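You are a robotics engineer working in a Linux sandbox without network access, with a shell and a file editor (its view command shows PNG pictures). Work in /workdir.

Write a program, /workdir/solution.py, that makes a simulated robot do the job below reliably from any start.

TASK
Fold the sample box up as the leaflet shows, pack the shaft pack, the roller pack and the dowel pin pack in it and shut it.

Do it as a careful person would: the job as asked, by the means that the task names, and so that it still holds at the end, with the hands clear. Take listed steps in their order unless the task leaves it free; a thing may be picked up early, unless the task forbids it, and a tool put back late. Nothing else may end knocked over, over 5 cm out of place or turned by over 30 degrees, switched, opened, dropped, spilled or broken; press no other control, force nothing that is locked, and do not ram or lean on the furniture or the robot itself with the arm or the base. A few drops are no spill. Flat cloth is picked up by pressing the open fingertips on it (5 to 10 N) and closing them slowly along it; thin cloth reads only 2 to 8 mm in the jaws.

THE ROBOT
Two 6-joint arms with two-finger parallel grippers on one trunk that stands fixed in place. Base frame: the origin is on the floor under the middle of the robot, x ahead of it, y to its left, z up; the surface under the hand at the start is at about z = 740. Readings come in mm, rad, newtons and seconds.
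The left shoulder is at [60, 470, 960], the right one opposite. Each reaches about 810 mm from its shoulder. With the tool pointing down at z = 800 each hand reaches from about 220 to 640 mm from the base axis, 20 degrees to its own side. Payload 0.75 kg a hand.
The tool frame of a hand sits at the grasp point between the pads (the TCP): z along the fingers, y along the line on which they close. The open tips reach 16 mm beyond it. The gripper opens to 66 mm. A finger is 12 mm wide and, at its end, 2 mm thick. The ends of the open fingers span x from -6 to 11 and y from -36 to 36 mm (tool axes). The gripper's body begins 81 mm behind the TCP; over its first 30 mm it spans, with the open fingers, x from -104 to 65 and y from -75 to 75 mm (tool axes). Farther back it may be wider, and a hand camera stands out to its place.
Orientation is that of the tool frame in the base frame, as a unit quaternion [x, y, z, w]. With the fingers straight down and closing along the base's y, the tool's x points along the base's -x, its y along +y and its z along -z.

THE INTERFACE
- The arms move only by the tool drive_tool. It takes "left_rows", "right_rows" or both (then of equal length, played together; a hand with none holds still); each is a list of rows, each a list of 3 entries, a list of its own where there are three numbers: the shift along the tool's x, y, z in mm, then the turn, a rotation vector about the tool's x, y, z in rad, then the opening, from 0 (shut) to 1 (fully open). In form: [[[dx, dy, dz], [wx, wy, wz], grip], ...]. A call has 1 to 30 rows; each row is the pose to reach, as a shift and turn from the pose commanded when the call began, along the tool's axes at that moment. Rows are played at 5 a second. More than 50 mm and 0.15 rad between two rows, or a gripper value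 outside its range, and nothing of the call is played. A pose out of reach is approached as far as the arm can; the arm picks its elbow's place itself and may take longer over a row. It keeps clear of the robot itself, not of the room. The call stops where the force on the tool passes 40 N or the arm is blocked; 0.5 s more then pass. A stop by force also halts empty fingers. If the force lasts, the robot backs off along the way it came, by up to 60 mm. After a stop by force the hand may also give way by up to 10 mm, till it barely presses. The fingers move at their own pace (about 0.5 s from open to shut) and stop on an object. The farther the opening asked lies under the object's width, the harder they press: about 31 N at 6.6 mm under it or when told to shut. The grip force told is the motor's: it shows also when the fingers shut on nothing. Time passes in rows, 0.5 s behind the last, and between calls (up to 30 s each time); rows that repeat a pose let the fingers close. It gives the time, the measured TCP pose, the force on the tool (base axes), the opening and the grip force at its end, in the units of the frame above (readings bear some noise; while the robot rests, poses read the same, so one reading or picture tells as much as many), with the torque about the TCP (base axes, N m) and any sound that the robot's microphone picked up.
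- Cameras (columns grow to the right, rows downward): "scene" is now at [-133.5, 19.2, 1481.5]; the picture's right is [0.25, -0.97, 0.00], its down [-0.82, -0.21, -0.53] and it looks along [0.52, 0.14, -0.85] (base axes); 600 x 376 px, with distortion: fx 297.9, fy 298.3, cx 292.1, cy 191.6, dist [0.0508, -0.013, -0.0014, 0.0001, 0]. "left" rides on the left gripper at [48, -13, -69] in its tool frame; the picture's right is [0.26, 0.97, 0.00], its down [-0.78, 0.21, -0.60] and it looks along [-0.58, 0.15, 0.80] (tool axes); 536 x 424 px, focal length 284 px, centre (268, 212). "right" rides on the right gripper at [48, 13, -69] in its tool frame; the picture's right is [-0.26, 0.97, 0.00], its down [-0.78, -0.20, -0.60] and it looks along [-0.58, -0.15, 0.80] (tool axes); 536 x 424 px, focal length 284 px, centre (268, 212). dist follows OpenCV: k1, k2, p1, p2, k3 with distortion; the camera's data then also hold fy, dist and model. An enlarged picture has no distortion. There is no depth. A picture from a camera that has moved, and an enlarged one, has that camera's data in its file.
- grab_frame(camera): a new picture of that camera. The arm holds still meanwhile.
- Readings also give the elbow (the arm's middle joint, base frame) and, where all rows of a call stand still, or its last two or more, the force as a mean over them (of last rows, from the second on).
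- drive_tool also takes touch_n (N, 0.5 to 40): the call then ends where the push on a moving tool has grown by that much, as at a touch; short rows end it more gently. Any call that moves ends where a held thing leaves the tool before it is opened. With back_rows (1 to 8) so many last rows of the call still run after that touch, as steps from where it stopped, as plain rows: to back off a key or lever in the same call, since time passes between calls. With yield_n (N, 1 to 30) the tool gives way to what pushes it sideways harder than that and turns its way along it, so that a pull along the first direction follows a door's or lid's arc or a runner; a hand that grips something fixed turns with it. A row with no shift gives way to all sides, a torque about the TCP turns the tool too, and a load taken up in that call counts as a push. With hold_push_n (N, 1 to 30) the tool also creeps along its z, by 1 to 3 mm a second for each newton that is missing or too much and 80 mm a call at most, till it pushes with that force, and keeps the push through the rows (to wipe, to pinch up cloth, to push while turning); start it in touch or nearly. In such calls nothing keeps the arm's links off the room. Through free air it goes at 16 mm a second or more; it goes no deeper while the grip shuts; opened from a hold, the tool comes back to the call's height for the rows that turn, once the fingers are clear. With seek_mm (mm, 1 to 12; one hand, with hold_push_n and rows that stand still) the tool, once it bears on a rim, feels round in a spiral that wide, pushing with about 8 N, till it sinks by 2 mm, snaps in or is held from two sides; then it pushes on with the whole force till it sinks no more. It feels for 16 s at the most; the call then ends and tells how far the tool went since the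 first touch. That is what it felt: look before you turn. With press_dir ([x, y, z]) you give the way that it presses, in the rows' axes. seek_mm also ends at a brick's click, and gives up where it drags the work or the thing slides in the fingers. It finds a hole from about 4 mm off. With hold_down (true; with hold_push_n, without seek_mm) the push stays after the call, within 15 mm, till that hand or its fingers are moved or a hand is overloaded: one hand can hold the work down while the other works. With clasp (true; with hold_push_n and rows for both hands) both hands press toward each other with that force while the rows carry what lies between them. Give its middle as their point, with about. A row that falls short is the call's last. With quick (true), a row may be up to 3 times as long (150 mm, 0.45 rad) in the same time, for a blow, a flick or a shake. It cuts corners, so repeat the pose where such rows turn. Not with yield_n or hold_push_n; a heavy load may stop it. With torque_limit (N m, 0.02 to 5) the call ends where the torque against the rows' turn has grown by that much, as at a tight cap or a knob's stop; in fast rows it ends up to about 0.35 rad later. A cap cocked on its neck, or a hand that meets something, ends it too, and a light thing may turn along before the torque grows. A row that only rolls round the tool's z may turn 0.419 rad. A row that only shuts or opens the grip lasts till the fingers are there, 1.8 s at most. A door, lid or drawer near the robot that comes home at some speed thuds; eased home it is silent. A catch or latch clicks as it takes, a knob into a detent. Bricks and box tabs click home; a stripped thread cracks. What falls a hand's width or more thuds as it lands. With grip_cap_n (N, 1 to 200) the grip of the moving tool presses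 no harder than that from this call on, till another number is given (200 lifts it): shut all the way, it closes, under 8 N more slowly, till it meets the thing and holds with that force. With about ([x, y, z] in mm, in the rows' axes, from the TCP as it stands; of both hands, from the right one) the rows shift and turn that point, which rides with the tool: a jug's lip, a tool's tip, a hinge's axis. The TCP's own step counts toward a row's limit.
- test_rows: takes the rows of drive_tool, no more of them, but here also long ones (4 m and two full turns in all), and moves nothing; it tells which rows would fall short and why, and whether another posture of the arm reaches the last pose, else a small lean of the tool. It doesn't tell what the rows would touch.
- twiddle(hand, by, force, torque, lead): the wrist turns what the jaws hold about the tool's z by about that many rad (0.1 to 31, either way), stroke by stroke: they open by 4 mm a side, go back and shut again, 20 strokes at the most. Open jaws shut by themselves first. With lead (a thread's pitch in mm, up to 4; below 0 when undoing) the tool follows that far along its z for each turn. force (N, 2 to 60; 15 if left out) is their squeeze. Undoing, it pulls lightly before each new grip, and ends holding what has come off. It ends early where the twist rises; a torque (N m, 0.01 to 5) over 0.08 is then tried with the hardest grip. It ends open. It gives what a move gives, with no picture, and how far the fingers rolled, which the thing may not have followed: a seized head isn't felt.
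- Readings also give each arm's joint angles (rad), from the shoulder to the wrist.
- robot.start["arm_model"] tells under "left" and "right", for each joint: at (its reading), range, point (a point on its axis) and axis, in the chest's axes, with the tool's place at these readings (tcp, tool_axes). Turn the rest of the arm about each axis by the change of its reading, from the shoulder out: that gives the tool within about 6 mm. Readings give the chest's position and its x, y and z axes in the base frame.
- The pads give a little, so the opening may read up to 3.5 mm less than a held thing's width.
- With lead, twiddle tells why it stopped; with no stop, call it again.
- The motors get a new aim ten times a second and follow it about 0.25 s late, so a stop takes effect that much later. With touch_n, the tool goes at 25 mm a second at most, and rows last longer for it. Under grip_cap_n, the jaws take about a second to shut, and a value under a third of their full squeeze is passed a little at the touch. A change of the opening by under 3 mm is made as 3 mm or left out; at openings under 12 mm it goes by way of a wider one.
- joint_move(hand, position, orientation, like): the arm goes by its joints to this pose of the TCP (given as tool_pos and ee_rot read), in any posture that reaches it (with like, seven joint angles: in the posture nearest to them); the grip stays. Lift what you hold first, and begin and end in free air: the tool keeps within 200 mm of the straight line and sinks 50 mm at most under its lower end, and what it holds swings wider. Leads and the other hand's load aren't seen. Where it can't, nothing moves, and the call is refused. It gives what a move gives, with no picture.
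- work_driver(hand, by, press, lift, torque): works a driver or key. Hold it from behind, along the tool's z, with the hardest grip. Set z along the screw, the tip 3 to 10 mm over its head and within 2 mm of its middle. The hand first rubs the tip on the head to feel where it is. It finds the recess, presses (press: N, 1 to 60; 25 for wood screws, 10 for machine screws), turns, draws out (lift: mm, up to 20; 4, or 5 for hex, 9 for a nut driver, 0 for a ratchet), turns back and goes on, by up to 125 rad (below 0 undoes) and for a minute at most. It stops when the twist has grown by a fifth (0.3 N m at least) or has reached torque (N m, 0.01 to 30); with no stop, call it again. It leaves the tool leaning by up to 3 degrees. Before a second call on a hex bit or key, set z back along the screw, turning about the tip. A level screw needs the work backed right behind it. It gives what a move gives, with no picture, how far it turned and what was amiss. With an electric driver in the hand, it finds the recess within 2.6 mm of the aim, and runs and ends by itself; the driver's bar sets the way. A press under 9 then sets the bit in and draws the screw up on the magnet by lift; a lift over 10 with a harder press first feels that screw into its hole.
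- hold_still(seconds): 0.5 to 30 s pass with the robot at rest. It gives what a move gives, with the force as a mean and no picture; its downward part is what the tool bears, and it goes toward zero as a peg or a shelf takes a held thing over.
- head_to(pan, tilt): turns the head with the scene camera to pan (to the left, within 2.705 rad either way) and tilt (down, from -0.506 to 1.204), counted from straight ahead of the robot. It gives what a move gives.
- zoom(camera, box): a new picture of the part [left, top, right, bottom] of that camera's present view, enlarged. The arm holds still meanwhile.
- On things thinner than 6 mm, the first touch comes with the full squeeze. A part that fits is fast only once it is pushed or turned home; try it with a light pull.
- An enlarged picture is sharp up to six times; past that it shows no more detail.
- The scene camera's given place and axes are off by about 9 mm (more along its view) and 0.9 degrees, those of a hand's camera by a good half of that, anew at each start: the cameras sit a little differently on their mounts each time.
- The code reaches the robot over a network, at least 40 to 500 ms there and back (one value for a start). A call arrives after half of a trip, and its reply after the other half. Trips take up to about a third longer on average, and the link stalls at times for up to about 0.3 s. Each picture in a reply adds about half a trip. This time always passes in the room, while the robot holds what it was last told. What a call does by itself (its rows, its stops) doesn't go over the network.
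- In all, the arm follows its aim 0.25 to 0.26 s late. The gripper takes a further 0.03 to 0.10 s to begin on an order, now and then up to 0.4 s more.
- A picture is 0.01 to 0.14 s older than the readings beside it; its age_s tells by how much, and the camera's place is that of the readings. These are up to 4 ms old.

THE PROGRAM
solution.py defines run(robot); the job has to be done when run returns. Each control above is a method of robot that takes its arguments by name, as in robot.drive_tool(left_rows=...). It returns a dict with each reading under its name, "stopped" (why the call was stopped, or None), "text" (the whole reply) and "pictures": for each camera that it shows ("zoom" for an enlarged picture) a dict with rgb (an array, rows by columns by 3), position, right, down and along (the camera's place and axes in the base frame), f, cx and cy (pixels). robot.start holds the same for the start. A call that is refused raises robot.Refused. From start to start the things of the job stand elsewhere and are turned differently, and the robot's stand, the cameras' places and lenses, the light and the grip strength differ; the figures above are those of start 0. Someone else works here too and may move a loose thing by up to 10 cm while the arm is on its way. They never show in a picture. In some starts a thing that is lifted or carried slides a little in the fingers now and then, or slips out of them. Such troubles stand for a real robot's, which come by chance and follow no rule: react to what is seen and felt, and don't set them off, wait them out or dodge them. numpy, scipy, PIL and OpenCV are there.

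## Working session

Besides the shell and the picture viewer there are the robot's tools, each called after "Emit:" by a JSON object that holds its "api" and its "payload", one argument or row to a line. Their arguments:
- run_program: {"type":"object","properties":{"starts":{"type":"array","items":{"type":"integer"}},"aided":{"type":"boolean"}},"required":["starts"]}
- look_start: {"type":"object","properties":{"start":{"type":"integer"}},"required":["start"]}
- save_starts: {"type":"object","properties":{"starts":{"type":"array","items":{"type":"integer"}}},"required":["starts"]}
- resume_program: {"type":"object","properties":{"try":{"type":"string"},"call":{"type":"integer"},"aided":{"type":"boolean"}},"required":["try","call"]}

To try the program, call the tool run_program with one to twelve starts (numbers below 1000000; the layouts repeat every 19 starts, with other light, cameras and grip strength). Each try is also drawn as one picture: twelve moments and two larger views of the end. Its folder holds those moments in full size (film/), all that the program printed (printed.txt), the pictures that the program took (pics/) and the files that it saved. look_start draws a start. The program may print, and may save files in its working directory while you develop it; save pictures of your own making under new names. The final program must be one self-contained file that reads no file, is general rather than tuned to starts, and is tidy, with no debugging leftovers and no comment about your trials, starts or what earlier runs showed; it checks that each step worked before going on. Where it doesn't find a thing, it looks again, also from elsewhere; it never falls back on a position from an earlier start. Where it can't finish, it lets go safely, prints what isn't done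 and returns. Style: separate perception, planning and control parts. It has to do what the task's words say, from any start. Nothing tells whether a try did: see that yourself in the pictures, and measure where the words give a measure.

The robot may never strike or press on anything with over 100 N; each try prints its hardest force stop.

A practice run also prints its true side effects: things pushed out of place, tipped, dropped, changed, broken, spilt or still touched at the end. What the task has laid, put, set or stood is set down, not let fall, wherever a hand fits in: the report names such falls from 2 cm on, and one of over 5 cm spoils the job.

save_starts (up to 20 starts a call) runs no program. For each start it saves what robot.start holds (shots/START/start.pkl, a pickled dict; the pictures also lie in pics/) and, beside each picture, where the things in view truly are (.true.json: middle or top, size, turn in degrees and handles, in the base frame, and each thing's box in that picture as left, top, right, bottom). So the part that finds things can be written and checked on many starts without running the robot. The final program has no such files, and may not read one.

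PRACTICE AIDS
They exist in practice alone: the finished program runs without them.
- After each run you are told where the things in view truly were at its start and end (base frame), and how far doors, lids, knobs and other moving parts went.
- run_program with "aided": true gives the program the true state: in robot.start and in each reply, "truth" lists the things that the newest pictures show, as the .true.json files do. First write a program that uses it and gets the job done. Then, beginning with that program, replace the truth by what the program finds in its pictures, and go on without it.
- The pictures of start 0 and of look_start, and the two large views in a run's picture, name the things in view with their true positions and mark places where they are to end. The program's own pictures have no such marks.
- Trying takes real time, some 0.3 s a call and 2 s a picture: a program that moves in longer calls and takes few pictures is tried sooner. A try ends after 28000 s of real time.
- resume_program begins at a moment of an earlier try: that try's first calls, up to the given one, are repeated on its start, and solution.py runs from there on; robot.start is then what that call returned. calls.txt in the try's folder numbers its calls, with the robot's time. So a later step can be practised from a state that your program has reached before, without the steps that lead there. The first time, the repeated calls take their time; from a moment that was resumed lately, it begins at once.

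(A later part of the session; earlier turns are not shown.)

View /tmp/a.png

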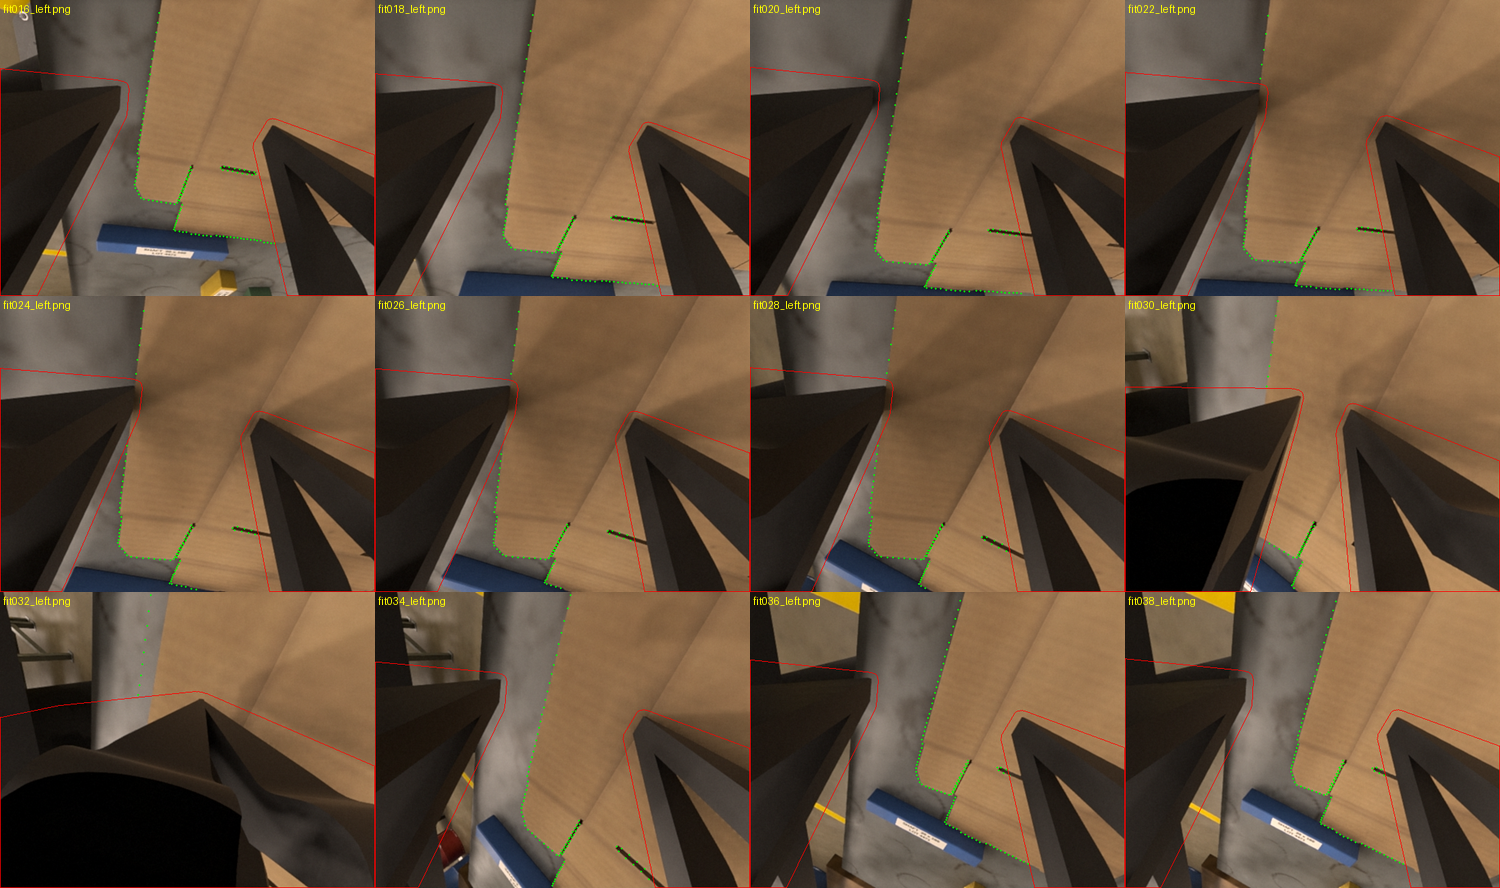

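```bash
cd /workdir && ls && wc -l src/*.py exp.py mk
```

```text
__pycache__
blank_rect.png
cal14.pkl
cal7.pkl
devdraw.py
devutil.py
exp.py
mk
mont.py
pics
runs
shots
solution.py
src
start0
t1.py
t2.py
t3.py
  116 src/base.py
  115 src/control.py
   38 src/dev.py
   48 src/eyes.py
   90 src/model.py
   91 src/motion0.py
  261 src/vision.py
  172 src/vision0.py
   27 exp.py
    2 mk
  960 total
```

```bash
cd /workdir && cat src/base.py src/model.py
```

```text
import math
import numpy as np
import cv2
from scipy.spatial.transform import Rotation

TABLE = 740.0
TIP = 16.0
HANDS = ("left", "right")
UP = np.array([0.0, 0.0, 1.0])


def unit(v):
    v = np.asarray(v, float)
    return v / np.linalg.norm(v)


def pose(rotation=None, position=(0, 0, 0)):
    T = np.eye(4)
    if rotation is not None:
        T[:3, :3] = rotation
    T[:3, 3] = position
    return T


def inv(T):
    return pose(T[:3, :3].T, -T[:3, :3].T @ T[:3, 3])


def apply(T, points):
    return np.asarray(points, float) @ T[:3, :3].T + T[:3, 3]


def rot(vector):
    return cv2.Rodrigues(np.asarray(vector, float))[0]


def rotvec(R):
    return Rotation.from_matrix(R).as_rotvec()


def turn(axis, degrees, about=(0, 0, 0)):
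    R = rot(unit(axis) * math.radians(degrees))
    about = np.asarray(about, float)
    return pose(R, about - R @ about)


def shift(*vector):
    return pose(None, np.ravel(vector))


def blend(A, B, t):
    R = A[:3, :3] @ rot(t * rotvec(A[:3, :3].T @ B[:3, :3]))
    return pose(R, (1 - t) * A[:3, 3] + t * B[:3, 3])


def gap(A, B):
    return np.linalg.norm(A[:3, 3] - B[:3, 3]), np.linalg.norm(rotvec(A[:3, :3].T @ B[:3, :3]))


def heading(degrees):
    return np.array([math.cos(math.radians(degrees)), math.sin(math.radians(degrees)), 0.0])


def aim(azimuth, tilt, roll=0.0):
    """Tool axes: fingers lean by tilt from straight down toward azimuth; roll 0 has the camera underneath."""
    d = heading(azimuth)
    s, c = math.sin(math.radians(tilt)), math.cos(math.radians(tilt))
    z, x = d * s - UP * c, -d * c - UP * s
    return np.column_stack([x, np.cross(z, x), z]) @ rot([0, 0, math.radians(roll)])


def tool_at(point, R, tool_point=(0, 0, TIP)):
    return pose(R, np.asarray(point, float) - R @ np.asarray(tool_point, float))


SHOULDER = {"left": np.array([60.0, 470.0, 960.0]), "right": np.array([60.0, -470.0, 960.0])}
UPPER, FORE, WRIST, CRANK = 305.94, 300.0, 199.8, math.atan2(60, 300)
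LIMITS = np.array([[-3.054, 3.054], [-1.815, 1.2217], [0.035, 3.106], [-3.054, 3.054], [-1.832, 2.199], [-3.054, 3.054]])
SIDE = {"left": -1.0, "right": 1.0}
X_AXIS, Y_AXIS = np.array([1.0, 0.0, 0.0]), np.array([0.0, 1.0, 0.0])


def joints_for(hand, T):
    """Elbow-up joint angles for a tool pose, or None where the wrist is out of reach."""
    w = T[:3, 3] - WRIST * T[:3, 2] - SHOULDER[hand]
    r, d = math.hypot(w[0], w[1]), np.linalg.norm(w)
    if not 80 < d < UPPER + FORE - 0.5:
        return None
    waist = math.atan2(w[1], w[0])
    upper = math.atan2(r, w[2]) - math.acos((UPPER ** 2 + d * d - FORE ** 2) / (2 * UPPER * d))
    fore = math.atan2(r, w[2]) + math.acos((FORE ** 2 + d * d - UPPER ** 2) / (2 * FORE * d))
    M = (rot(UP * waist) @ rot(Y_AXIS * fore)).T @ T[:3, :3]
    pitch = math.acos(np.clip(M[2, 2], -1, 1))
    roll, twist = math.atan2(M[1, 2], M[0, 2]), math.atan2(M[2, 1], -M[2, 0])
    if abs(roll) > math.pi / 2 + 0.6:
        roll, pitch, twist = roll - math.copysign(math.pi, roll), -pitch, twist - math.copysign(math.pi, twist)
    s = SIDE[hand]
    return np.array([s * waist, upper - CRANK, fore - upper + CRANK, s * roll, pitch, s * twist])


def forward(hand, q):
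    s = SIDE[hand]
    R = rot(UP * s * q[0]) @ rot(Y_AXIS * q[1])
    elbow = SHOULDER[hand] + R @ np.array([59.5, 0, 300.0])
    R = R @ rot(Y_AXIS * q[2])
    wrist = elbow + R[:, 2] * FORE
    R = R @ rot(UP * s * q[3]) @ rot(Y_AXIS * q[4]) @ rot(UP * s * q[5])
    return pose(R, wrist + R[:, 2] * WRIST), elbow, wrist


def margin(hand, T):
    """Smallest distance of any joint from its end (rad); negative where the pose can't be had."""
    q = joints_for(hand, T)
    if q is None:
        return -1.0
    return float(min((q - LIMITS[:, 0]).min(), (LIMITS[:, 1] - q).min(), q[2] - CRANK - 0.15))


CARD = 3.0
HALF_U, HALF_V, WALL = 96.5, 81.5, 53.0


class Panel:
    """A flat piece of the blank: outline (u, v) with a flag for each cut edge, and its crease."""

    def __init__(self, parent, crease, axis, outline, cut, mirror=(1, 1)):
        m = np.array(mirror, float)
        self.parent, self.outline, self.cut = parent, np.array(outline, float) * m, cut
        self.crease = np.append(np.array(crease, float) * m, CARD / 2)
        self.axis = np.append(np.array(axis, float) * m[::-1], 0.0)
        edges = np.roll(self.outline, -1, 0) - self.outline
        normals = np.column_stack([edges[:, 1], -edges[:, 0]]) / np.linalg.norm(edges, axis=1)[:, None]
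        self.normals = normals * np.sign(normals[0] @ (self.outline[0] - self.outline.mean(0)))
        self.offsets = (self.normals * self.outline).sum(1)


def strip(u0, u1, v0, v1):
    return [(-u0, v0), (u0, v0), (u1, v1), (-u1, v1)]


def make_panels():
    panels = {
        "base": Panel(None, (0, 0), (1, 0), strip(96.5, 96.5, -81.5, 81.5), "...."),
        "front": Panel("base", (0, -81.5), (-1, 0), strip(98, 98, -81.5, -134.5), ".c.c"),
        "top": Panel("front", (0, -134.5), (-1, 0), strip(93.5, 93.5, -134.5, -141.5), ".c.c"),
        "inner": Panel("top", (0, -141.5), (-1, 0), [(-93.4, -141.5), (93.4, -141.5), (91, -192), (71, -192), (35, -192),
                                                    (-35, -192), (-71, -192), (-91, -192)], ".cc.c.cc"),
        "back": Panel("base", (0, 81.5), (1, 0), strip(96.5, 96.5, 81.5, 134.5), ".c.c"),
        "lid": Panel("back", (0, 134.5), (1, 0), strip(92.3, 92.3, 134.5, 287.5), "...."),
        "flap": Panel("lid", (0, 287.5), (1, 0), strip(87, 75.5, 287.5, 332.5), ".ccc"),
    }
    ear = [(99.7, 78.5), (147.6, 78.5), (147.6, 119), (138, 138.2), (99.7, 138.2)]
    wing = [(92.3, 141.7), (100.7, 143), (109, 148.2), (119.2, 158.6), (137, 190.5), (137, 263.6), (92.3, 280.8)]
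    for tag, s in (("R", 1), ("L", -1)):
        panels["side" + tag] = Panel("base", (96.5, 0), (0, -1), [(96.5, -78.5), (149.5, -78.5), (149.5, 78.5), (96.5, 78.5)], ".c..", (s, 1))
        panels["earB" + tag] = Panel("side" + tag, (0, 78.5), (1, 0), ear, ".cccc", (s, 1))
        panels["earF" + tag] = Panel("side" + tag, (0, 78.5), (1, 0), ear, ".cccc", (s, -1))
        panels["wing" + tag] = Panel("lid", (92.3, 0), (0, -1), wing, "cccccc.", (s, 1))
        panels["tab" + tag] = Panel("inner", (0, -192), (-1, 0), [(35.6, -192), (70.6, -192), (69, -195), (37.2, -195)], "..c.", (s, 1))
    return panels


PANELS = make_panels()
SLOTS = [((s * 34.8, v), (s * 71.5, v), (0, n)) for s in (1, -1) for v, n in ((-72.5, -1), (-77.0, 1))] + \
        [((s * u, -73.7), (s * u, -75.8), (s * n, 0)) for s in (1, -1) for u, n in ((34.8, 1), (71.5, -1))]


def fold(angles):
    """Pose of every panel in the box frame for the given crease angles (degrees, 0 is flat)."""
    frames = {}
    for name, p in PANELS.items():
        T = np.eye(4) if p.parent is None else frames[p.parent]
        frames[name] = T @ turn(p.axis, angles[name], p.crease) if angles.get(name) else T
    return frames


def rim_samples(spacing=5.0):
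    """Points along the cut edges: panel names, places (u, v), directions along the edge and outward normals."""
    names, rows = [], []
    lines = [("base", np.array(a), np.array(b), np.array(n, float)) for a, b, n in SLOTS]
    for name, p in PANELS.items():
        lines += [(name, p.outline[i], p.outline[(i + 1) % len(p.outline)], p.normals[i]) for i, c in enumerate(p.cut) if c == "c"]
    for name, a, b, normal in lines:
        count = max(1, round(np.linalg.norm(b - a) / spacing))
        for t in (np.arange(count) + 0.5) / count:
            names.append(name)
            rows.append([a + t * (b - a), unit(b - a), normal])
    rows = np.pad(np.array(rows), ((0, 0), (0, 0), (0, 1)))
    return np.array(names), rows[:, 0], rows[:, 1], rows[:, 2]


RIM_PANEL, RIM_POINT, RIM_ALONG, RIM_OUT = rim_samples()
RIM_INDEX = np.array([list(PANELS).index(n) for n in RIM_PANEL])


def hidden_by_card(eye, points, owners, frames):
    hidden = np.zeros(len(points), bool)
    for name, p in PANELS.items():
        back = inv(frames[name])
        e, q = apply(back, eye), apply(back, points)
        for level in (0.2, CARD - 0.2):
            t = (level - e[2]) / np.where(np.abs(q[:, 2] - e[2]) < 1e-6, 1e-6, q[:, 2] - e[2])
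            hit = e[:2] + t[:, None] * (q[:, :2] - e[:2])
            inside = (hit @ p.normals.T < p.offsets + 0.3).all(1)
            hidden |= inside & (t > 0) & (t < 0.998) & (owners != name)
    return hidden
```

```bash
cd /workdir && cat src/vision.py src/control.py
```

```text
class Camera:
    """A picture with its lens and its pose (camera frame: x right, y down, z along the view)."""

    def __init__(self, picture):
        self.rgb = picture["rgb"]
        axes = np.column_stack([picture["right"], picture["down"], picture["along"]])
        self.T = pose(Rotation.from_matrix(axes).as_matrix(), picture["position"])
        self.f = np.array([picture["f"], picture.get("fy", picture["f"])])
        self.c = np.array([picture["cx"], picture["cy"]])
        self.dist = picture.get("dist")
        self.size = np.array(self.rgb.shape[1::-1])
        smooth = cv2.GaussianBlur(self.rgb.astype(np.float32), (0, 0), 0.7)
        self.brown = smooth[..., 0] - smooth[..., 2]
        self.blocked = np.zeros(self.rgb.shape[:2], np.uint8)

    def pixels(self, q):
        """Pixels of points given in the camera frame."""
        n = q[..., :2] / np.maximum(q[..., 2:], 1.0)
        if self.dist is not None:
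            k1, k2, p1, p2, k3 = self.dist
            x, y = n[..., 0], n[..., 1]
            r2 = np.minimum(x * x + y * y, 2.5)
            g = 1 + k1 * r2 + k2 * r2 ** 2 + k3 * r2 ** 3
            n = np.stack([x * g + 2 * p1 * x * y + p2 * (r2 + 2 * x * x), y * g + p1 * (r2 + 2 * y * y) + 2 * p2 * x * y], -1)
        return n * self.f + self.c - 0.5

    def project(self, points, T=None):
        return self.pixels(apply(inv(self.T if T is None else T), points))

    def block(self, q, grow):
        """Marks the outline of a convex body (corners in the camera frame) as hiding what lies behind it."""
        q = np.asarray(q, float)
        near = 8.0
        front, rear = q[q[:, 2] >= near], q[q[:, 2] < near]
        if not len(front):
            return
        cuts = [a + (b - a) * (a[2] - near) / (a[2] - b[2]) for a in front for b in rear]
        hull = cv2.convexHull(np.clip(self.pixels(np.vstack([front] + cuts)), -2e4, 2e4).astype(np.int32))
        cv2.fillConvexPoly(self.blocked, hull, 1)
        cv2.polylines(self.blocked, [hull], True, 1, 2 * int(grow) + 1)


def sample(image, px):
    px = np.asarray(px, np.float32)
    return cv2.remap(image, px[..., 0], px[..., 1], cv2.INTER_LINEAR, borderMode=cv2.BORDER_REPLICATE)


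def finger_corners(side, opening):
    rings = ((16, -5, 7, 0, 2), (-39, -23, 25, 4, 27), (-56, -30, 31, 6, 30), (-81, -24, 24, 6, 30))
    return np.array([(x, side * (opening / 2 + y), z) for z, x0, x1, y0, y1 in rings for x in (x0, x1) for y in (y0, y1)], float)


def cuboid(x0, x1, y0, y1, z0, z1):
    return np.array([(x, y, z) for x in (x0, x1) for y in (y0, y1) for z in (z0, z1)], float)


HAND_BODY = [cuboid(-22, 22, -80, 80, -111, -81), cuboid(-30, 30, -28, 28, -215, -111), cuboid(-108, -25, -24, 24, -152, -92),
             cuboid(30, 66, -28, 28, -95, -55)]


def delta(x):
    return pose(rot(x[3:6]), x[:3])


def edge_strength(brown, px, normal, reach, width):
    """How much the card's colour ends at each offset along the normals: rows of values from 0 to 1."""
    offsets = np.arange(-reach - width, reach + width + 0.01, 0.5)
    along = normal[:, ::-1] * [1, -1]
    spots = px[:, None] + offsets[None, :, None] * normal[:, None]
    profile = sum(sample(brown, spots + k * along[:, None]) for k in (-1.5, 0, 1.5)) / 3
    n = int(2 * width)
    total = np.cumsum(np.pad(profile, ((0, 0), (1, 0))), 1)
    means = (total[:, n:] - total[:, :-n]) / n
    inside, outside = means[:, :-n - 1], means[:, n + 1:]
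    return offsets[n:-n], np.clip((inside - outside) / (np.abs(inside) + 14), 0, 1) * np.clip(inside / 18, 0, 1)


def visible_rim(cam, T, frames):
    """The rim samples that the camera (at T in the box frame) sees: their indices and places on the flat blank."""
    F = np.array(list(frames.values()))[RIM_INDEX]
    eye = T[:3, 3]
    middle = np.einsum("nij,nj->ni", F[:, :3, :3], RIM_POINT + [0, 0, CARD / 2]) + F[:, :3, 3]
    view = eye - middle
    facing = (view * F[:, :3, 2]).sum(1) / np.linalg.norm(view, axis=1)
    flat = RIM_POINT + np.outer(facing > 0, [0, 0, CARD])
    points = np.einsum("nij,nj->ni", F[:, :3, :3], flat) + F[:, :3, 3]
    q = apply(inv(T), points)
    px = cam.pixels(q)
    ok = (np.abs(facing) > 0.12) & (q[:, 2] > 25) & (px > 3).all(1) & (px < cam.size - 4).all(1)
    index = np.flatnonzero(ok)
    index = index[cam.blocked[px[index, 1].astype(int), px[index, 0].astype(int)] == 0]
    index = index[~hidden_by_card(eye, points[index], RIM_PANEL[index], frames)]
    return index, flat[index]


def rim_pixels(cam, T, frames, index, flat):
    F = np.array(list(frames.values()))[RIM_INDEX[index]]
    return cam.project(np.einsum("nij,nj->ni", F[:, :3, :3], flat) + F[:, :3, 3], T)


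def fit_rim(cam, state, root, scales=(5, 3, 2, 1.3, 1.0, 1.0)):
    """Fits y (prior: zero, covariance root @ root.T) so that the model's rim meets the card's edges in the picture.

    state(y) gives the camera's pose in the box frame and the crease angles."""
    size = len(root)
    unit_steps = np.linalg.norm(root, axis=1) * 0.01
    z = np.zeros(size)
    for scale in (None,) + tuple(scales):
        y = root @ z
        T, angles = state(y)
        frames = fold(angles)
        index, flat = visible_rim(cam, T, frames)
        if len(index) < 8:
            return None
        px = rim_pixels(cam, T, frames, index, flat)
        along = rim_pixels(cam, T, frames, index, flat + RIM_ALONG[index]) - px
        out = rim_pixels(cam, T, frames, index, flat + RIM_OUT[index]) - px
        length = np.linalg.norm(along, axis=1, keepdims=True) + 1e-9
        normal = along[:, ::-1] * [1, -1] / length
        normal *= np.sign((normal * out).sum(1, keepdims=True))
        share = np.minimum(length[:, 0] * 1.25, 1.0)
        columns = []
        for k, h in enumerate(unit_steps):
            moved, bent = state(y + np.eye(size)[k] * h)
            nudged = rim_pixels(cam, moved, frames if bent == angles else fold(bent), index, flat)
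            columns.append(((nudged - px) * normal).sum(1) / h)
        J = np.column_stack(columns) @ root
        if scale is None:
            reach = int(np.clip(2.5 * np.percentile(np.linalg.norm(J, axis=1), 90), 12, 80))
            z = search_rim(J, share, *edge_strength(cam.brown, px, normal, reach, 2.5))
            continue
        offsets, strength = edge_strength(cam.brown, px, normal, math.ceil(3 * scale), 1.5 if scale < 3 else 2.5)
        step = np.zeros(size)
        for _ in range(5):
            p = strength ** 3 * np.exp(-0.5 * ((offsets - (J @ step)[:, None]) / scale) ** 2)
            mass = p.sum(1)
            target = (p * offsets).sum(1) / (mass + 1e-9)
            hit = share * mass / (mass + 0.02)
            H = J.T @ (J * hit[:, None]) / (2 * scale ** 2) + np.eye(size)
            step = np.linalg.solve(H, J.T @ (hit * target) / (2 * scale ** 2) - z)
        z = z + step
    owners = RIM_PANEL[index]
    return dict(y=root @ z, cov=root @ np.linalg.inv(H) @ root.T, surprise=float(z @ z), score=hit.sum() / share.sum(), count=hit.sum(),
                panels={n: (hit[owners == n].sum(), share[owners == n].sum()) for n in set(owners)})


def search_rim(J, share, offsets, strength):
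    """Evolves random guesses (in units of the prior's spread) toward the best overall match."""
    size, rng = J.shape[1], np.random.default_rng(0)
    guesses = np.vstack([np.zeros(size), rng.normal(size=(1500, size))])
    rows = np.arange(len(J))
    for blur in (12, 8, 5, 3, 2):
        kernel = np.exp(-0.5 * (np.arange(-4 * blur, 4 * blur + 1) / (2.0 * blur)) ** 2)
        wide = np.pad(strength, ((0, 0), (4 * blur, 4 * blur)))
        field = np.max([wide[:, k:k + len(offsets)] * w for k, w in list(enumerate(kernel))[::max(1, blur // 3)]], 0)
        field[:, [0, -1]] = 0
        columns = np.clip(np.round((guesses @ J.T - offsets[0]) * 2).astype(int), 0, len(offsets) - 1)
        merit = np.minimum(field, 0.5)[rows, columns] @ share - 0.25 * (guesses ** 2).sum(1)
        best = guesses[np.argsort(-merit)[:40]]
        width = np.linalg.cholesky(np.linalg.inv(J.T @ J / len(J) / (0.7 * blur) ** 2 * size / 2 + 4 * np.eye(size)))
        guesses = np.vstack([best, best[rng.integers(0, 40, 900) * rng.integers(0, 41, 900) // 40] + rng.normal(size=(900, size)) @ width.T])
    return best[0]


CREASES = [n for n in PANELS if n != "base" and not n.startswith("tab")]


class World:
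    """One Kalman filter over the box's pose, its creases, the arms' joint offsets and the cameras' mounts."""

    BOX, SCENE = slice(0, 6), slice(6, 12)
    ARM = {"left": slice(12, 25), "right": slice(25, 38)}
    FOLDS = slice(38, 38 + len(CREASES))

    def __init__(self):
        arm = [0.012, 0.012, 0.012, 0.035, 0.035, 0.045] + [4.0] * 3 + [0.007] * 3 + [0.004]
        spread = [300, 300, 0.1, 2e-4, 2e-4, 1.0] + [7, 7, 10, 0.012, 0.012, 0.012] + arm + arm + [0.05] * len(CREASES)
        self.x = np.zeros(len(spread))
        self.P = np.diag(np.square(spread))
        self.x[2] = TABLE

    def box(self, x=None):
        x = self.x if x is None else x
        return pose(rot(UP * x[5]) @ rot([x[3], x[4], 0]), x[:3])

    def yaw(self):
        return math.degrees(self.x[5])

    def angles(self, x=None):
        return dict(zip(CREASES, (self.x if x is None else x)[self.FOLDS].tolist()))

    def frame(self, panel):
        return self.box() @ fold(self.angles())[panel]

    def sigma(self, crease):
        k = self.FOLDS.start + CREASES.index(crease)
        return math.sqrt(self.P[k, k])

    def reset(self, k, value, spread):
        self.x[k] = value
        self.P[k, :] = self.P[:, k] = 0
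        self.P[k, k] = spread ** 2

    def expect(self, **creases):
        """Sets what is believed of creases that were moved: name=(degrees, spread)."""
        for name, (value, spread) in creases.items():
            self.reset(self.FOLDS.start + CREASES.index(name), value, spread)

    def place(self, T, mm, degrees):
        """Sets what is believed of the box's pose after it may have moved."""
        for k, value, spread in ((0, T[0, 3], mm), (1, T[1, 3], mm), (5, math.atan2(T[1, 0], T[0, 0]), math.radians(degrees))):
            self.reset(k, value, spread)

    def joint_error(self, hand, q, x=None):
        """What has to be added to the joint readings to get the true angles."""
        p = (self.x if x is None else x)[self.ARM[hand]]
        error = p[:6].copy()
        error[1] += p[12] * (0.75 * math.sin(q[1] + CRANK) + 0.35 * math.sin(q[1] + q[2]) - 0.85)
        return error

    def tool(self, hand, q, read, x=None):
        """True tool pose from the joint angles and the tool pose that were read."""
        return forward(hand, q + self.joint_error(hand, q, x))[0] @ inv(forward(hand, q)[0]) @ read

    def camera(self, cam, x=None):
        x = self.x if x is None else x
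        if cam.hand is None:
            return cam.T @ delta(x[self.SCENE])
        return self.tool(cam.hand, cam.q, cam.T, x) @ delta(x[self.ARM[cam.hand]][6:12])

    def see_box(self, cam, least=0.4):
        """Fits the box in a picture and takes the result in, if enough of the rim was found."""
        T0, angles = inv(self.box()) @ self.camera(cam), self.x[self.FOLDS].copy()
        free = np.flatnonzero(np.diag(self.P)[self.FOLDS] > 0.01)

        def observed(x):
            D = inv(T0) @ inv(self.box(x)) @ self.camera(cam, x)
            return np.r_[D[:3, 3], rotvec(D[:3, :3]), (x[self.FOLDS] - angles)[free]]

        def state(y):
            bent = angles.copy()
            bent[free] += y[6:]
            return T0 @ delta(y), dict(zip(CREASES, bent.tolist()))

        H = self.jacobian(observed)
        noise = [0.5] * 3 + [0.0015] * 3 if cam.hand else [0.3] * 3 + [0.0004] * 3
        S = H @ self.P @ H.T + np.diag(np.square(noise + [0.3] * len(free)))
        fit = fit_rim(cam, state, np.linalg.cholesky(S))
        if fit is None or fit["score"] < least or fit["count"] < 12:
            return None
        K = self.P @ H.T @ np.linalg.inv(S)
        self.x = self.x + K @ fit["y"]
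        self.P = self.P - K @ (S - fit["cov"]) @ K.T
        self.P = (self.P + self.P.T) / 2
        return fit

    def jacobian(self, function):
        base = function(self.x)
        return np.column_stack([(function(self.x + step) - base) / 1e-4 for step in np.eye(len(self.x)) * 1e-4])


class Stopped(Exception):
    """A move ended early: a force stop, or a pose out of reach."""


def joints_near(hand, T, near):
    """Of the two wrist postures for a pose, the one nearer to the given joint angles."""
    q = joints_for(hand, T)
    if q is None:
        return None
    other = q * [1, 1, 1, 1, -1, 1] - np.array([0, 0, 0, 1, 0, 1]) * np.copysign(math.pi, q)
    return min((q, other), key=lambda c: np.abs(c - near)[3:].sum())


class Arm:
    """What is known of one arm: readings, the last command and the friction in its joints."""

    def __init__(self, hand):
        self.hand = hand
        self.lag = np.radians([[-0.11, 0.22, 0.05, -0.12, -0.13, -0.05], [0.11, 1.62, 0.80, 0.12, 0.15, 0.05]])
        self.way = np.zeros(6)
        self.q = self.read = self.command = self.goal = self.wanted = self.width = self.force = None
        self.grip = 1.0

    def take(self, reply):
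        h = self.hand
        self.q = np.delete(np.array(reply[h + "_joint angles"], float), 2)
        self.read = pose(forward(h, self.q)[0][:3, :3], reply[h + "_tool_pos"])
        self.width = reply[h + "_width"]
        self.force = np.array(reply.get(h + "_mean force", reply[h + "_ft_force"]))

    def ahead(self, q, way):
        """The joint command that brings the joints to q when they move this way (-1 to 1 each)."""
        return q - (self.lag[0] * (1 + way) + self.lag[1] * (1 - way)) / 2


class Control:
    """Moves the hands along true poses, making up for joint offsets and friction."""

    def __init__(self, robot, world):
        self.robot, self.world = robot, world
        self.arms = {h: Arm(h) for h in HANDS}
        self.take(robot.start)
        for h, arm in self.arms.items():
            arm.command, arm.wanted, arm.goal = arm.read.copy(), arm.q.copy(), self.tool(h)

    def take(self, reply):
        self.reply = reply
        for arm in self.arms.values():
            arm.take(reply)

    def tool(self, hand):
        arm = self.arms[hand]
        return self.world.tool(hand, arm.q, arm.read)

    def readings_for(self, hand, T, near=None):
        q = joints_for(hand, T) if near is None else joints_near(hand, T, near)
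        if q is None:
            raise Stopped(f"the {hand} hand can't reach {np.round(T[:3, 3])}")
        return q - self.world.joint_error(hand, q)

    def jump(self, hand, T):
        """Goes to a pose by the joints, through free air."""
        arm = self.arms[hand]
        q = self.readings_for(hand, T)
        way = np.clip((q - arm.q) / 0.01, -1, 1)
        C = forward(hand, arm.ahead(q, way))[0]
        self.take(self.robot.joint_move(hand=hand, position=C[:3, 3].tolist(), like=np.insert(q, 2, 0).tolist(),
                                        orientation=Rotation.from_matrix(C[:3, :3]).as_quat().tolist()))
        arm.command, arm.goal, arm.wanted, arm.way = C, T, q, way

    def go(self, left=None, right=None, step=30.0, spin=0.11, hold=0, free=False, **options):
        """Plays a path for one hand or both: a pose, or a list of poses or (pose, opening) with None for unchanged."""
        paths = {h: p if isinstance(p, list) else [p] for h, p in (("left", left), ("right", right)) if p is not None}
        rows = self.rows(paths, step, spin, hold, free)
        for first in range(0, len(next(iter(rows.values()))), 30):
            chunk = {h: r[first:first + 30] for h, r in rows.items()}
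            arguments = {}
            for h, part in chunk.items():
                moves = [(inv(self.arms[h].command) @ row["command"], row["grip"]) for row in part]
                arguments[h + "_rows"] = [[D[:3, 3].tolist(), rotvec(D[:3, :3]).tolist(), float(g)] for D, g in moves]
            self.take(self.robot.drive_tool(**arguments, **options))
            for h, part in chunk.items():
                vars(self.arms[h]).update(part[-1])
            trouble = self.reply["stopped"] or next((v for k, v in self.reply.items() if "out of reach" in k), None)
            if trouble:
                for h in chunk:
                    arm = self.arms[h]
                    arm.command, arm.wanted, arm.goal = arm.read.copy(), arm.q.copy(), self.tool(h)
                raise Stopped(trouble)

    def rows(self, paths, step, spin, hold, free):
        now = {h: (self.arms[h].goal, self.arms[h].grip) for h in paths}
        dense = {h: [] for h in paths}
        for i in range(max(len(p) for p in paths.values())):
            then = {}
            for h, path in paths.items():
                entry = path[min(i, len(path) - 1)]
                T, grip = entry if isinstance(entry, tuple) else (entry, None)
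                then[h] = (now[h][0] if T is None else T, now[h][1] if grip is None else grip)
            count = max(1, *(math.ceil(max(np.array(gap(now[h][0], then[h][0])) / (step, spin)) - 1e-6) for h in paths))
            for h in paths:
                dense[h] += [(blend(now[h][0], then[h][0], k / count), then[h][1]) for k in range(1, count + 1)]
            now = then
        rows = {h: [] for h in paths}
        for h in paths:
            arm = self.arms[h]
            last, way = (arm.q if free else arm.wanted), arm.way
            for T, grip in dense[h] + dense[h][-1:] * hold:
                q = self.readings_for(h, T, last)
                way = np.clip(way + (q - last) / math.radians(0.08), -1, 1)
                rows[h].append(dict(command=forward(h, arm.ahead(q, way))[0], goal=T, wanted=q, way=way, grip=grip))
                last = q
        return rows
```

```bash
cd /workdir && cat src/dev.py src/eyes.py exp.py mk
```

```text
import pickle, time, builtins
_f=open('log.txt','w')
def print(*a,**k): builtins.print(*a,**k,file=_f,flush=True)
np.set_printoptions(suppress=True,linewidth=200,precision=2)
TN={'left side':'sideL','right side':'sideR','left front ear':'earFL','right front ear':'earFR','left back ear':'earBL','right back ear':'earBR','front wall':'front','wall top':'top','inner wall':'inner','back wall':'back','lid':'lid','lid flap':'flap','left lid wing':'wingL','right lid wing':'wingR'}
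class Spy:
    def __init__(s,robot): s.r=robot; s.n=0; s.start=robot.start; s.Refused=robot.Refused; s.truth={}; s.note(robot.start)
    def note(s,r):
        if r.get('truth') and r.get('pictures'):
            s.fresh={t['name'].replace('sample box ',''):t for t in r['truth']}; s.truth.update(s.fresh)
    def __getattr__(s,name):
        def f(**kw):
            r=getattr(s.r,name)(**kw); s.n+=1; s.note(r)
            ex=[(k,v) for k,v in r.items() if not k.startswith(('left_','right_','text','truth','chest','head','pictures','stopped','clock','left joints','right joints','stops so far','taken'))]
            if ex and name not in('zoom','test_rows'): print('   EXTRA',s.n,ex)
            return r
        return f
    def tell(s):
        t=getattr(s,'fresh',{}); b=t.get('sample box',{})
        return f"{b.get('centre')} {b.get('yaw')} {b.get('tilt')} "+' '.join(f"{TN.get(k,k)}={v['now']:.0f}" for k,v in t.items() if 'now' in v and abs(v['now'])>0.5)
def show(C,tag,hands=HANDS):
    for h in hands:
        a=C.arms[h];T=C.tool(h)
        d=apply(T,[0,0,TIP])-apply(a.goal,[0,0,TIP]);w=np.degrees(rotvec(T[:3,:3]@a.goal[:3,:3].T))
        print(f"#{C.robot.n} {tag} {h[0]} t={C.reply['clock']} tipbox={np.round(apply(inv(C.world.box())@T,[0,0,TIP]),1)} d={np.round(d,1)} a={np.round(w,1)} F={np.round(a.force,0)} w={a.width} g={C.reply[h+'_grasp_force']}")
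def draw_fit(cam,T,angles,name=None,up=1):
    im=cv2.resize(cam.rgb,None,fx=up,fy=up,interpolation=cv2.INTER_CUBIC).copy()
    fr=fold(angles); idx,flat=visible_rim(cam,T,fr)
    for p in rim_pixels(cam,T,fr,idx,flat): cv2.circle(im,tuple(np.round((p+0.5)*up-0.5).astype(int).tolist()),1,(0,255,0),-1)
    cs,_=cv2.findContours(cv2.resize(cam.blocked,None,fx=up,fy=up),cv2.RETR_LIST,cv2.CHAIN_APPROX_SIMPLE); cv2.drawContours(im,cs,-1,(255,0,0),1)
    if name: cv2.imwrite(name,im[:,:,::-1])
    return im
def tile(ims,name,cols=3,scale=1):
    h=max(i.shape[0] for i in ims);w=max(i.shape[1] for i in ims)
    ims=[np.pad(i,((0,h-i.shape[0]),(0,w-i.shape[1]),(0,0))) for i in ims]
    while len(ims)%cols: ims.append(0*ims[0])
    W=np.vstack([np.hstack(ims[i:i+cols]) for i in range(0,len(ims),cols)])
    cv2.imwrite(name,cv2.resize(W,None,fx=scale,fy=scale,interpolation=cv2.INTER_AREA)[:,:,::-1])


class Eyes:
    """Takes pictures and hands them to the world's filter."""

    def __init__(self, robot, world, control):
        self.robot, self.world, self.control = robot, world, control

    def picture(self, name, box=None):
        reply = self.robot.zoom(camera=name, box=box) if box else self.robot.grab_frame(camera=name)
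        return self.prepare(name, reply["pictures"]["zoom" if box else name])

    def prepare(self, name, picture):
        cam = Camera(picture)
        cam.hand = None if name == "scene" else name
        cam.q = None if name == "scene" else self.control.arms[name].q.copy()
        to_camera = inv(self.world.camera(cam))
        for hand, arm in self.control.arms.items():
            tool = to_camera @ self.control.tool(hand)
            grow = cam.f[0] * (0.035 if hand == name else 0.012)
            for side in (1, -1):
                cam.block(apply(tool, finger_corners(side, arm.width)), grow)
            if hand != name:
                for body in HAND_BODY:
                    cam.block(apply(tool, body), grow)
                _, elbow, wrist = forward(hand, arm.q)
                for a, b in ((SHOULDER[hand], elbow), (elbow, wrist)):
                    cam.block(apply(to_camera, np.vstack([p + cuboid(-32, 32, -32, 32, -32, 32) for p in (a, b)])), grow)
        if name == "scene":
            cam.block(apply(to_camera, cuboid(-60, 142, -600, 600, 890, 915)), 3)
        return cam

    def look(self, name, box=None, tag=''):
        cam = self.picture(name, box)
        W = self.world
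        fit = W.see_box(cam)
        draw_fit(cam, inv(W.box()) @ W.camera(cam), W.angles(), f'fit{self.robot.n:03d}_{name}.png')
        print(f"  #{self.robot.n} {tag} {name}", 'NOFIT' if fit is None else f"s={fit['score']:.2f} n={fit['count']:.0f} z={fit['surprise']:.0f}", np.round(W.x[:2], 1), f'{W.yaw():.1f}',
              ' '.join(f"{k}={v:.0f}" + (f"~{W.sigma(k):.0f}" if W.sigma(k) > 1.5 else '') for k, v in W.angles().items() if abs(v) > 1), '| T', self.robot.tell())
        return fit

    def scene_zoom(self, centre, radius):
        c = self.scene
        x, y = c.project(np.asarray(centre, float))
        s = c.f[0] * radius / apply(inv(c.T), centre)[2]
        s = min(s, 280)
        x, y = np.clip(x, s, 600 - s), np.clip(y, s * 0.627, 376 - s * 0.627)
        return [int(x - s), int(y - s * 0.627), int(x + s), int(y + s * 0.627)]
def view_pose(target,R,height):
    look=R@np.array([-0.58,0,0.8])
    return tool_at(target-look*height/-look[2],R,(48,0,-69))
def run(robot):
    robot=Spy(robot); W=World(); C=Control(robot,W); E=Eyes(robot,W,C)
    b=robot.truth['sample box']; W.place(pose(rot(UP*math.radians(b['yaw'])),b['centre']),5,1)
    E.scene=E.prepare('scene',robot.start['pictures']['scene'])
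    P=lambda u,v,z: apply(W.box(),[u,v,z])
    for az,tilt,roll,u,v in ((-30,0,0,0,0),(-30,-15,-70,0,100),(-60,25,90,-30,0),(30,25,20,30,130),(-110,20,0,0,-60),(180,25,150,-40,100),(-30,-20,30,0,40)):
        T=view_pose(P(u,v,0),aim(az,tilt,roll),210)
        if margin('left',T)<0.05: print('skip');continue
        C.jump('left',T); show(C,'cal',['left']); E.look('left')
    print(W.x[W.ARM['left']],np.sqrt(np.diag(W.P))[W.ARM['left']])
    # near side, A on base (tool y -> +u or -u)
    def pinch_pose(phi,press,d=6):
        R=W.box()[:3,:3]@rot(Y_AXIS*math.radians(phi))@aim(-90,0)
        s=np.sign((W.box()[:3,:3].T@R)[0,1])
        return tool_at(P(-96.5+d,0,3-press),R,(0,s*33,16))
    C.jump('left',pinch_pose(-1.8,-60)); show(C,'above',['left']); E.look('left')
    C.go(left=pinch_pose(-1.8,-12),hold=1,free=True); show(C,'near',['left']); E.look('left')
    C.go(left=pinch_pose(-1.8,7),step=4,hold=1); show(C,'down',['left']); W.place(W.box(),2,0.5); E.look('left')
    C.go(left=[(None,0)]*8,grip_cap_n=4); show(C,'pinch',['left']); W.place(W.box(),3,1); E.look('left')
    for phi in (3,10,20,30,40):
        C.go(left=pinch_pose(phi,7),spin=0.03,hold=1); show(C,f'phi{phi}',['left']); W.place(W.box(),3,1); W.expect(sideL=(phi*0.6,phi*0.5+2)); E.look('left')
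    C.go(left=[(None,1)]*4); show(C,'open',['left']); W.expect(sideL=(20,15)); E.look('left')
    C.go(left=pinch_pose(20,-70)); W.expect(sideL=(20,15)); E.look('left')
    C.take(robot.hold_still(seconds=20)); E.look('left')
#!/bin/bash
cd /workdir; cat src/base.py src/model.py src/vision.py src/control.py src/dev.py src/eyes.py "$@" > solution.py; python3 -m py_compile solution.py; date
```

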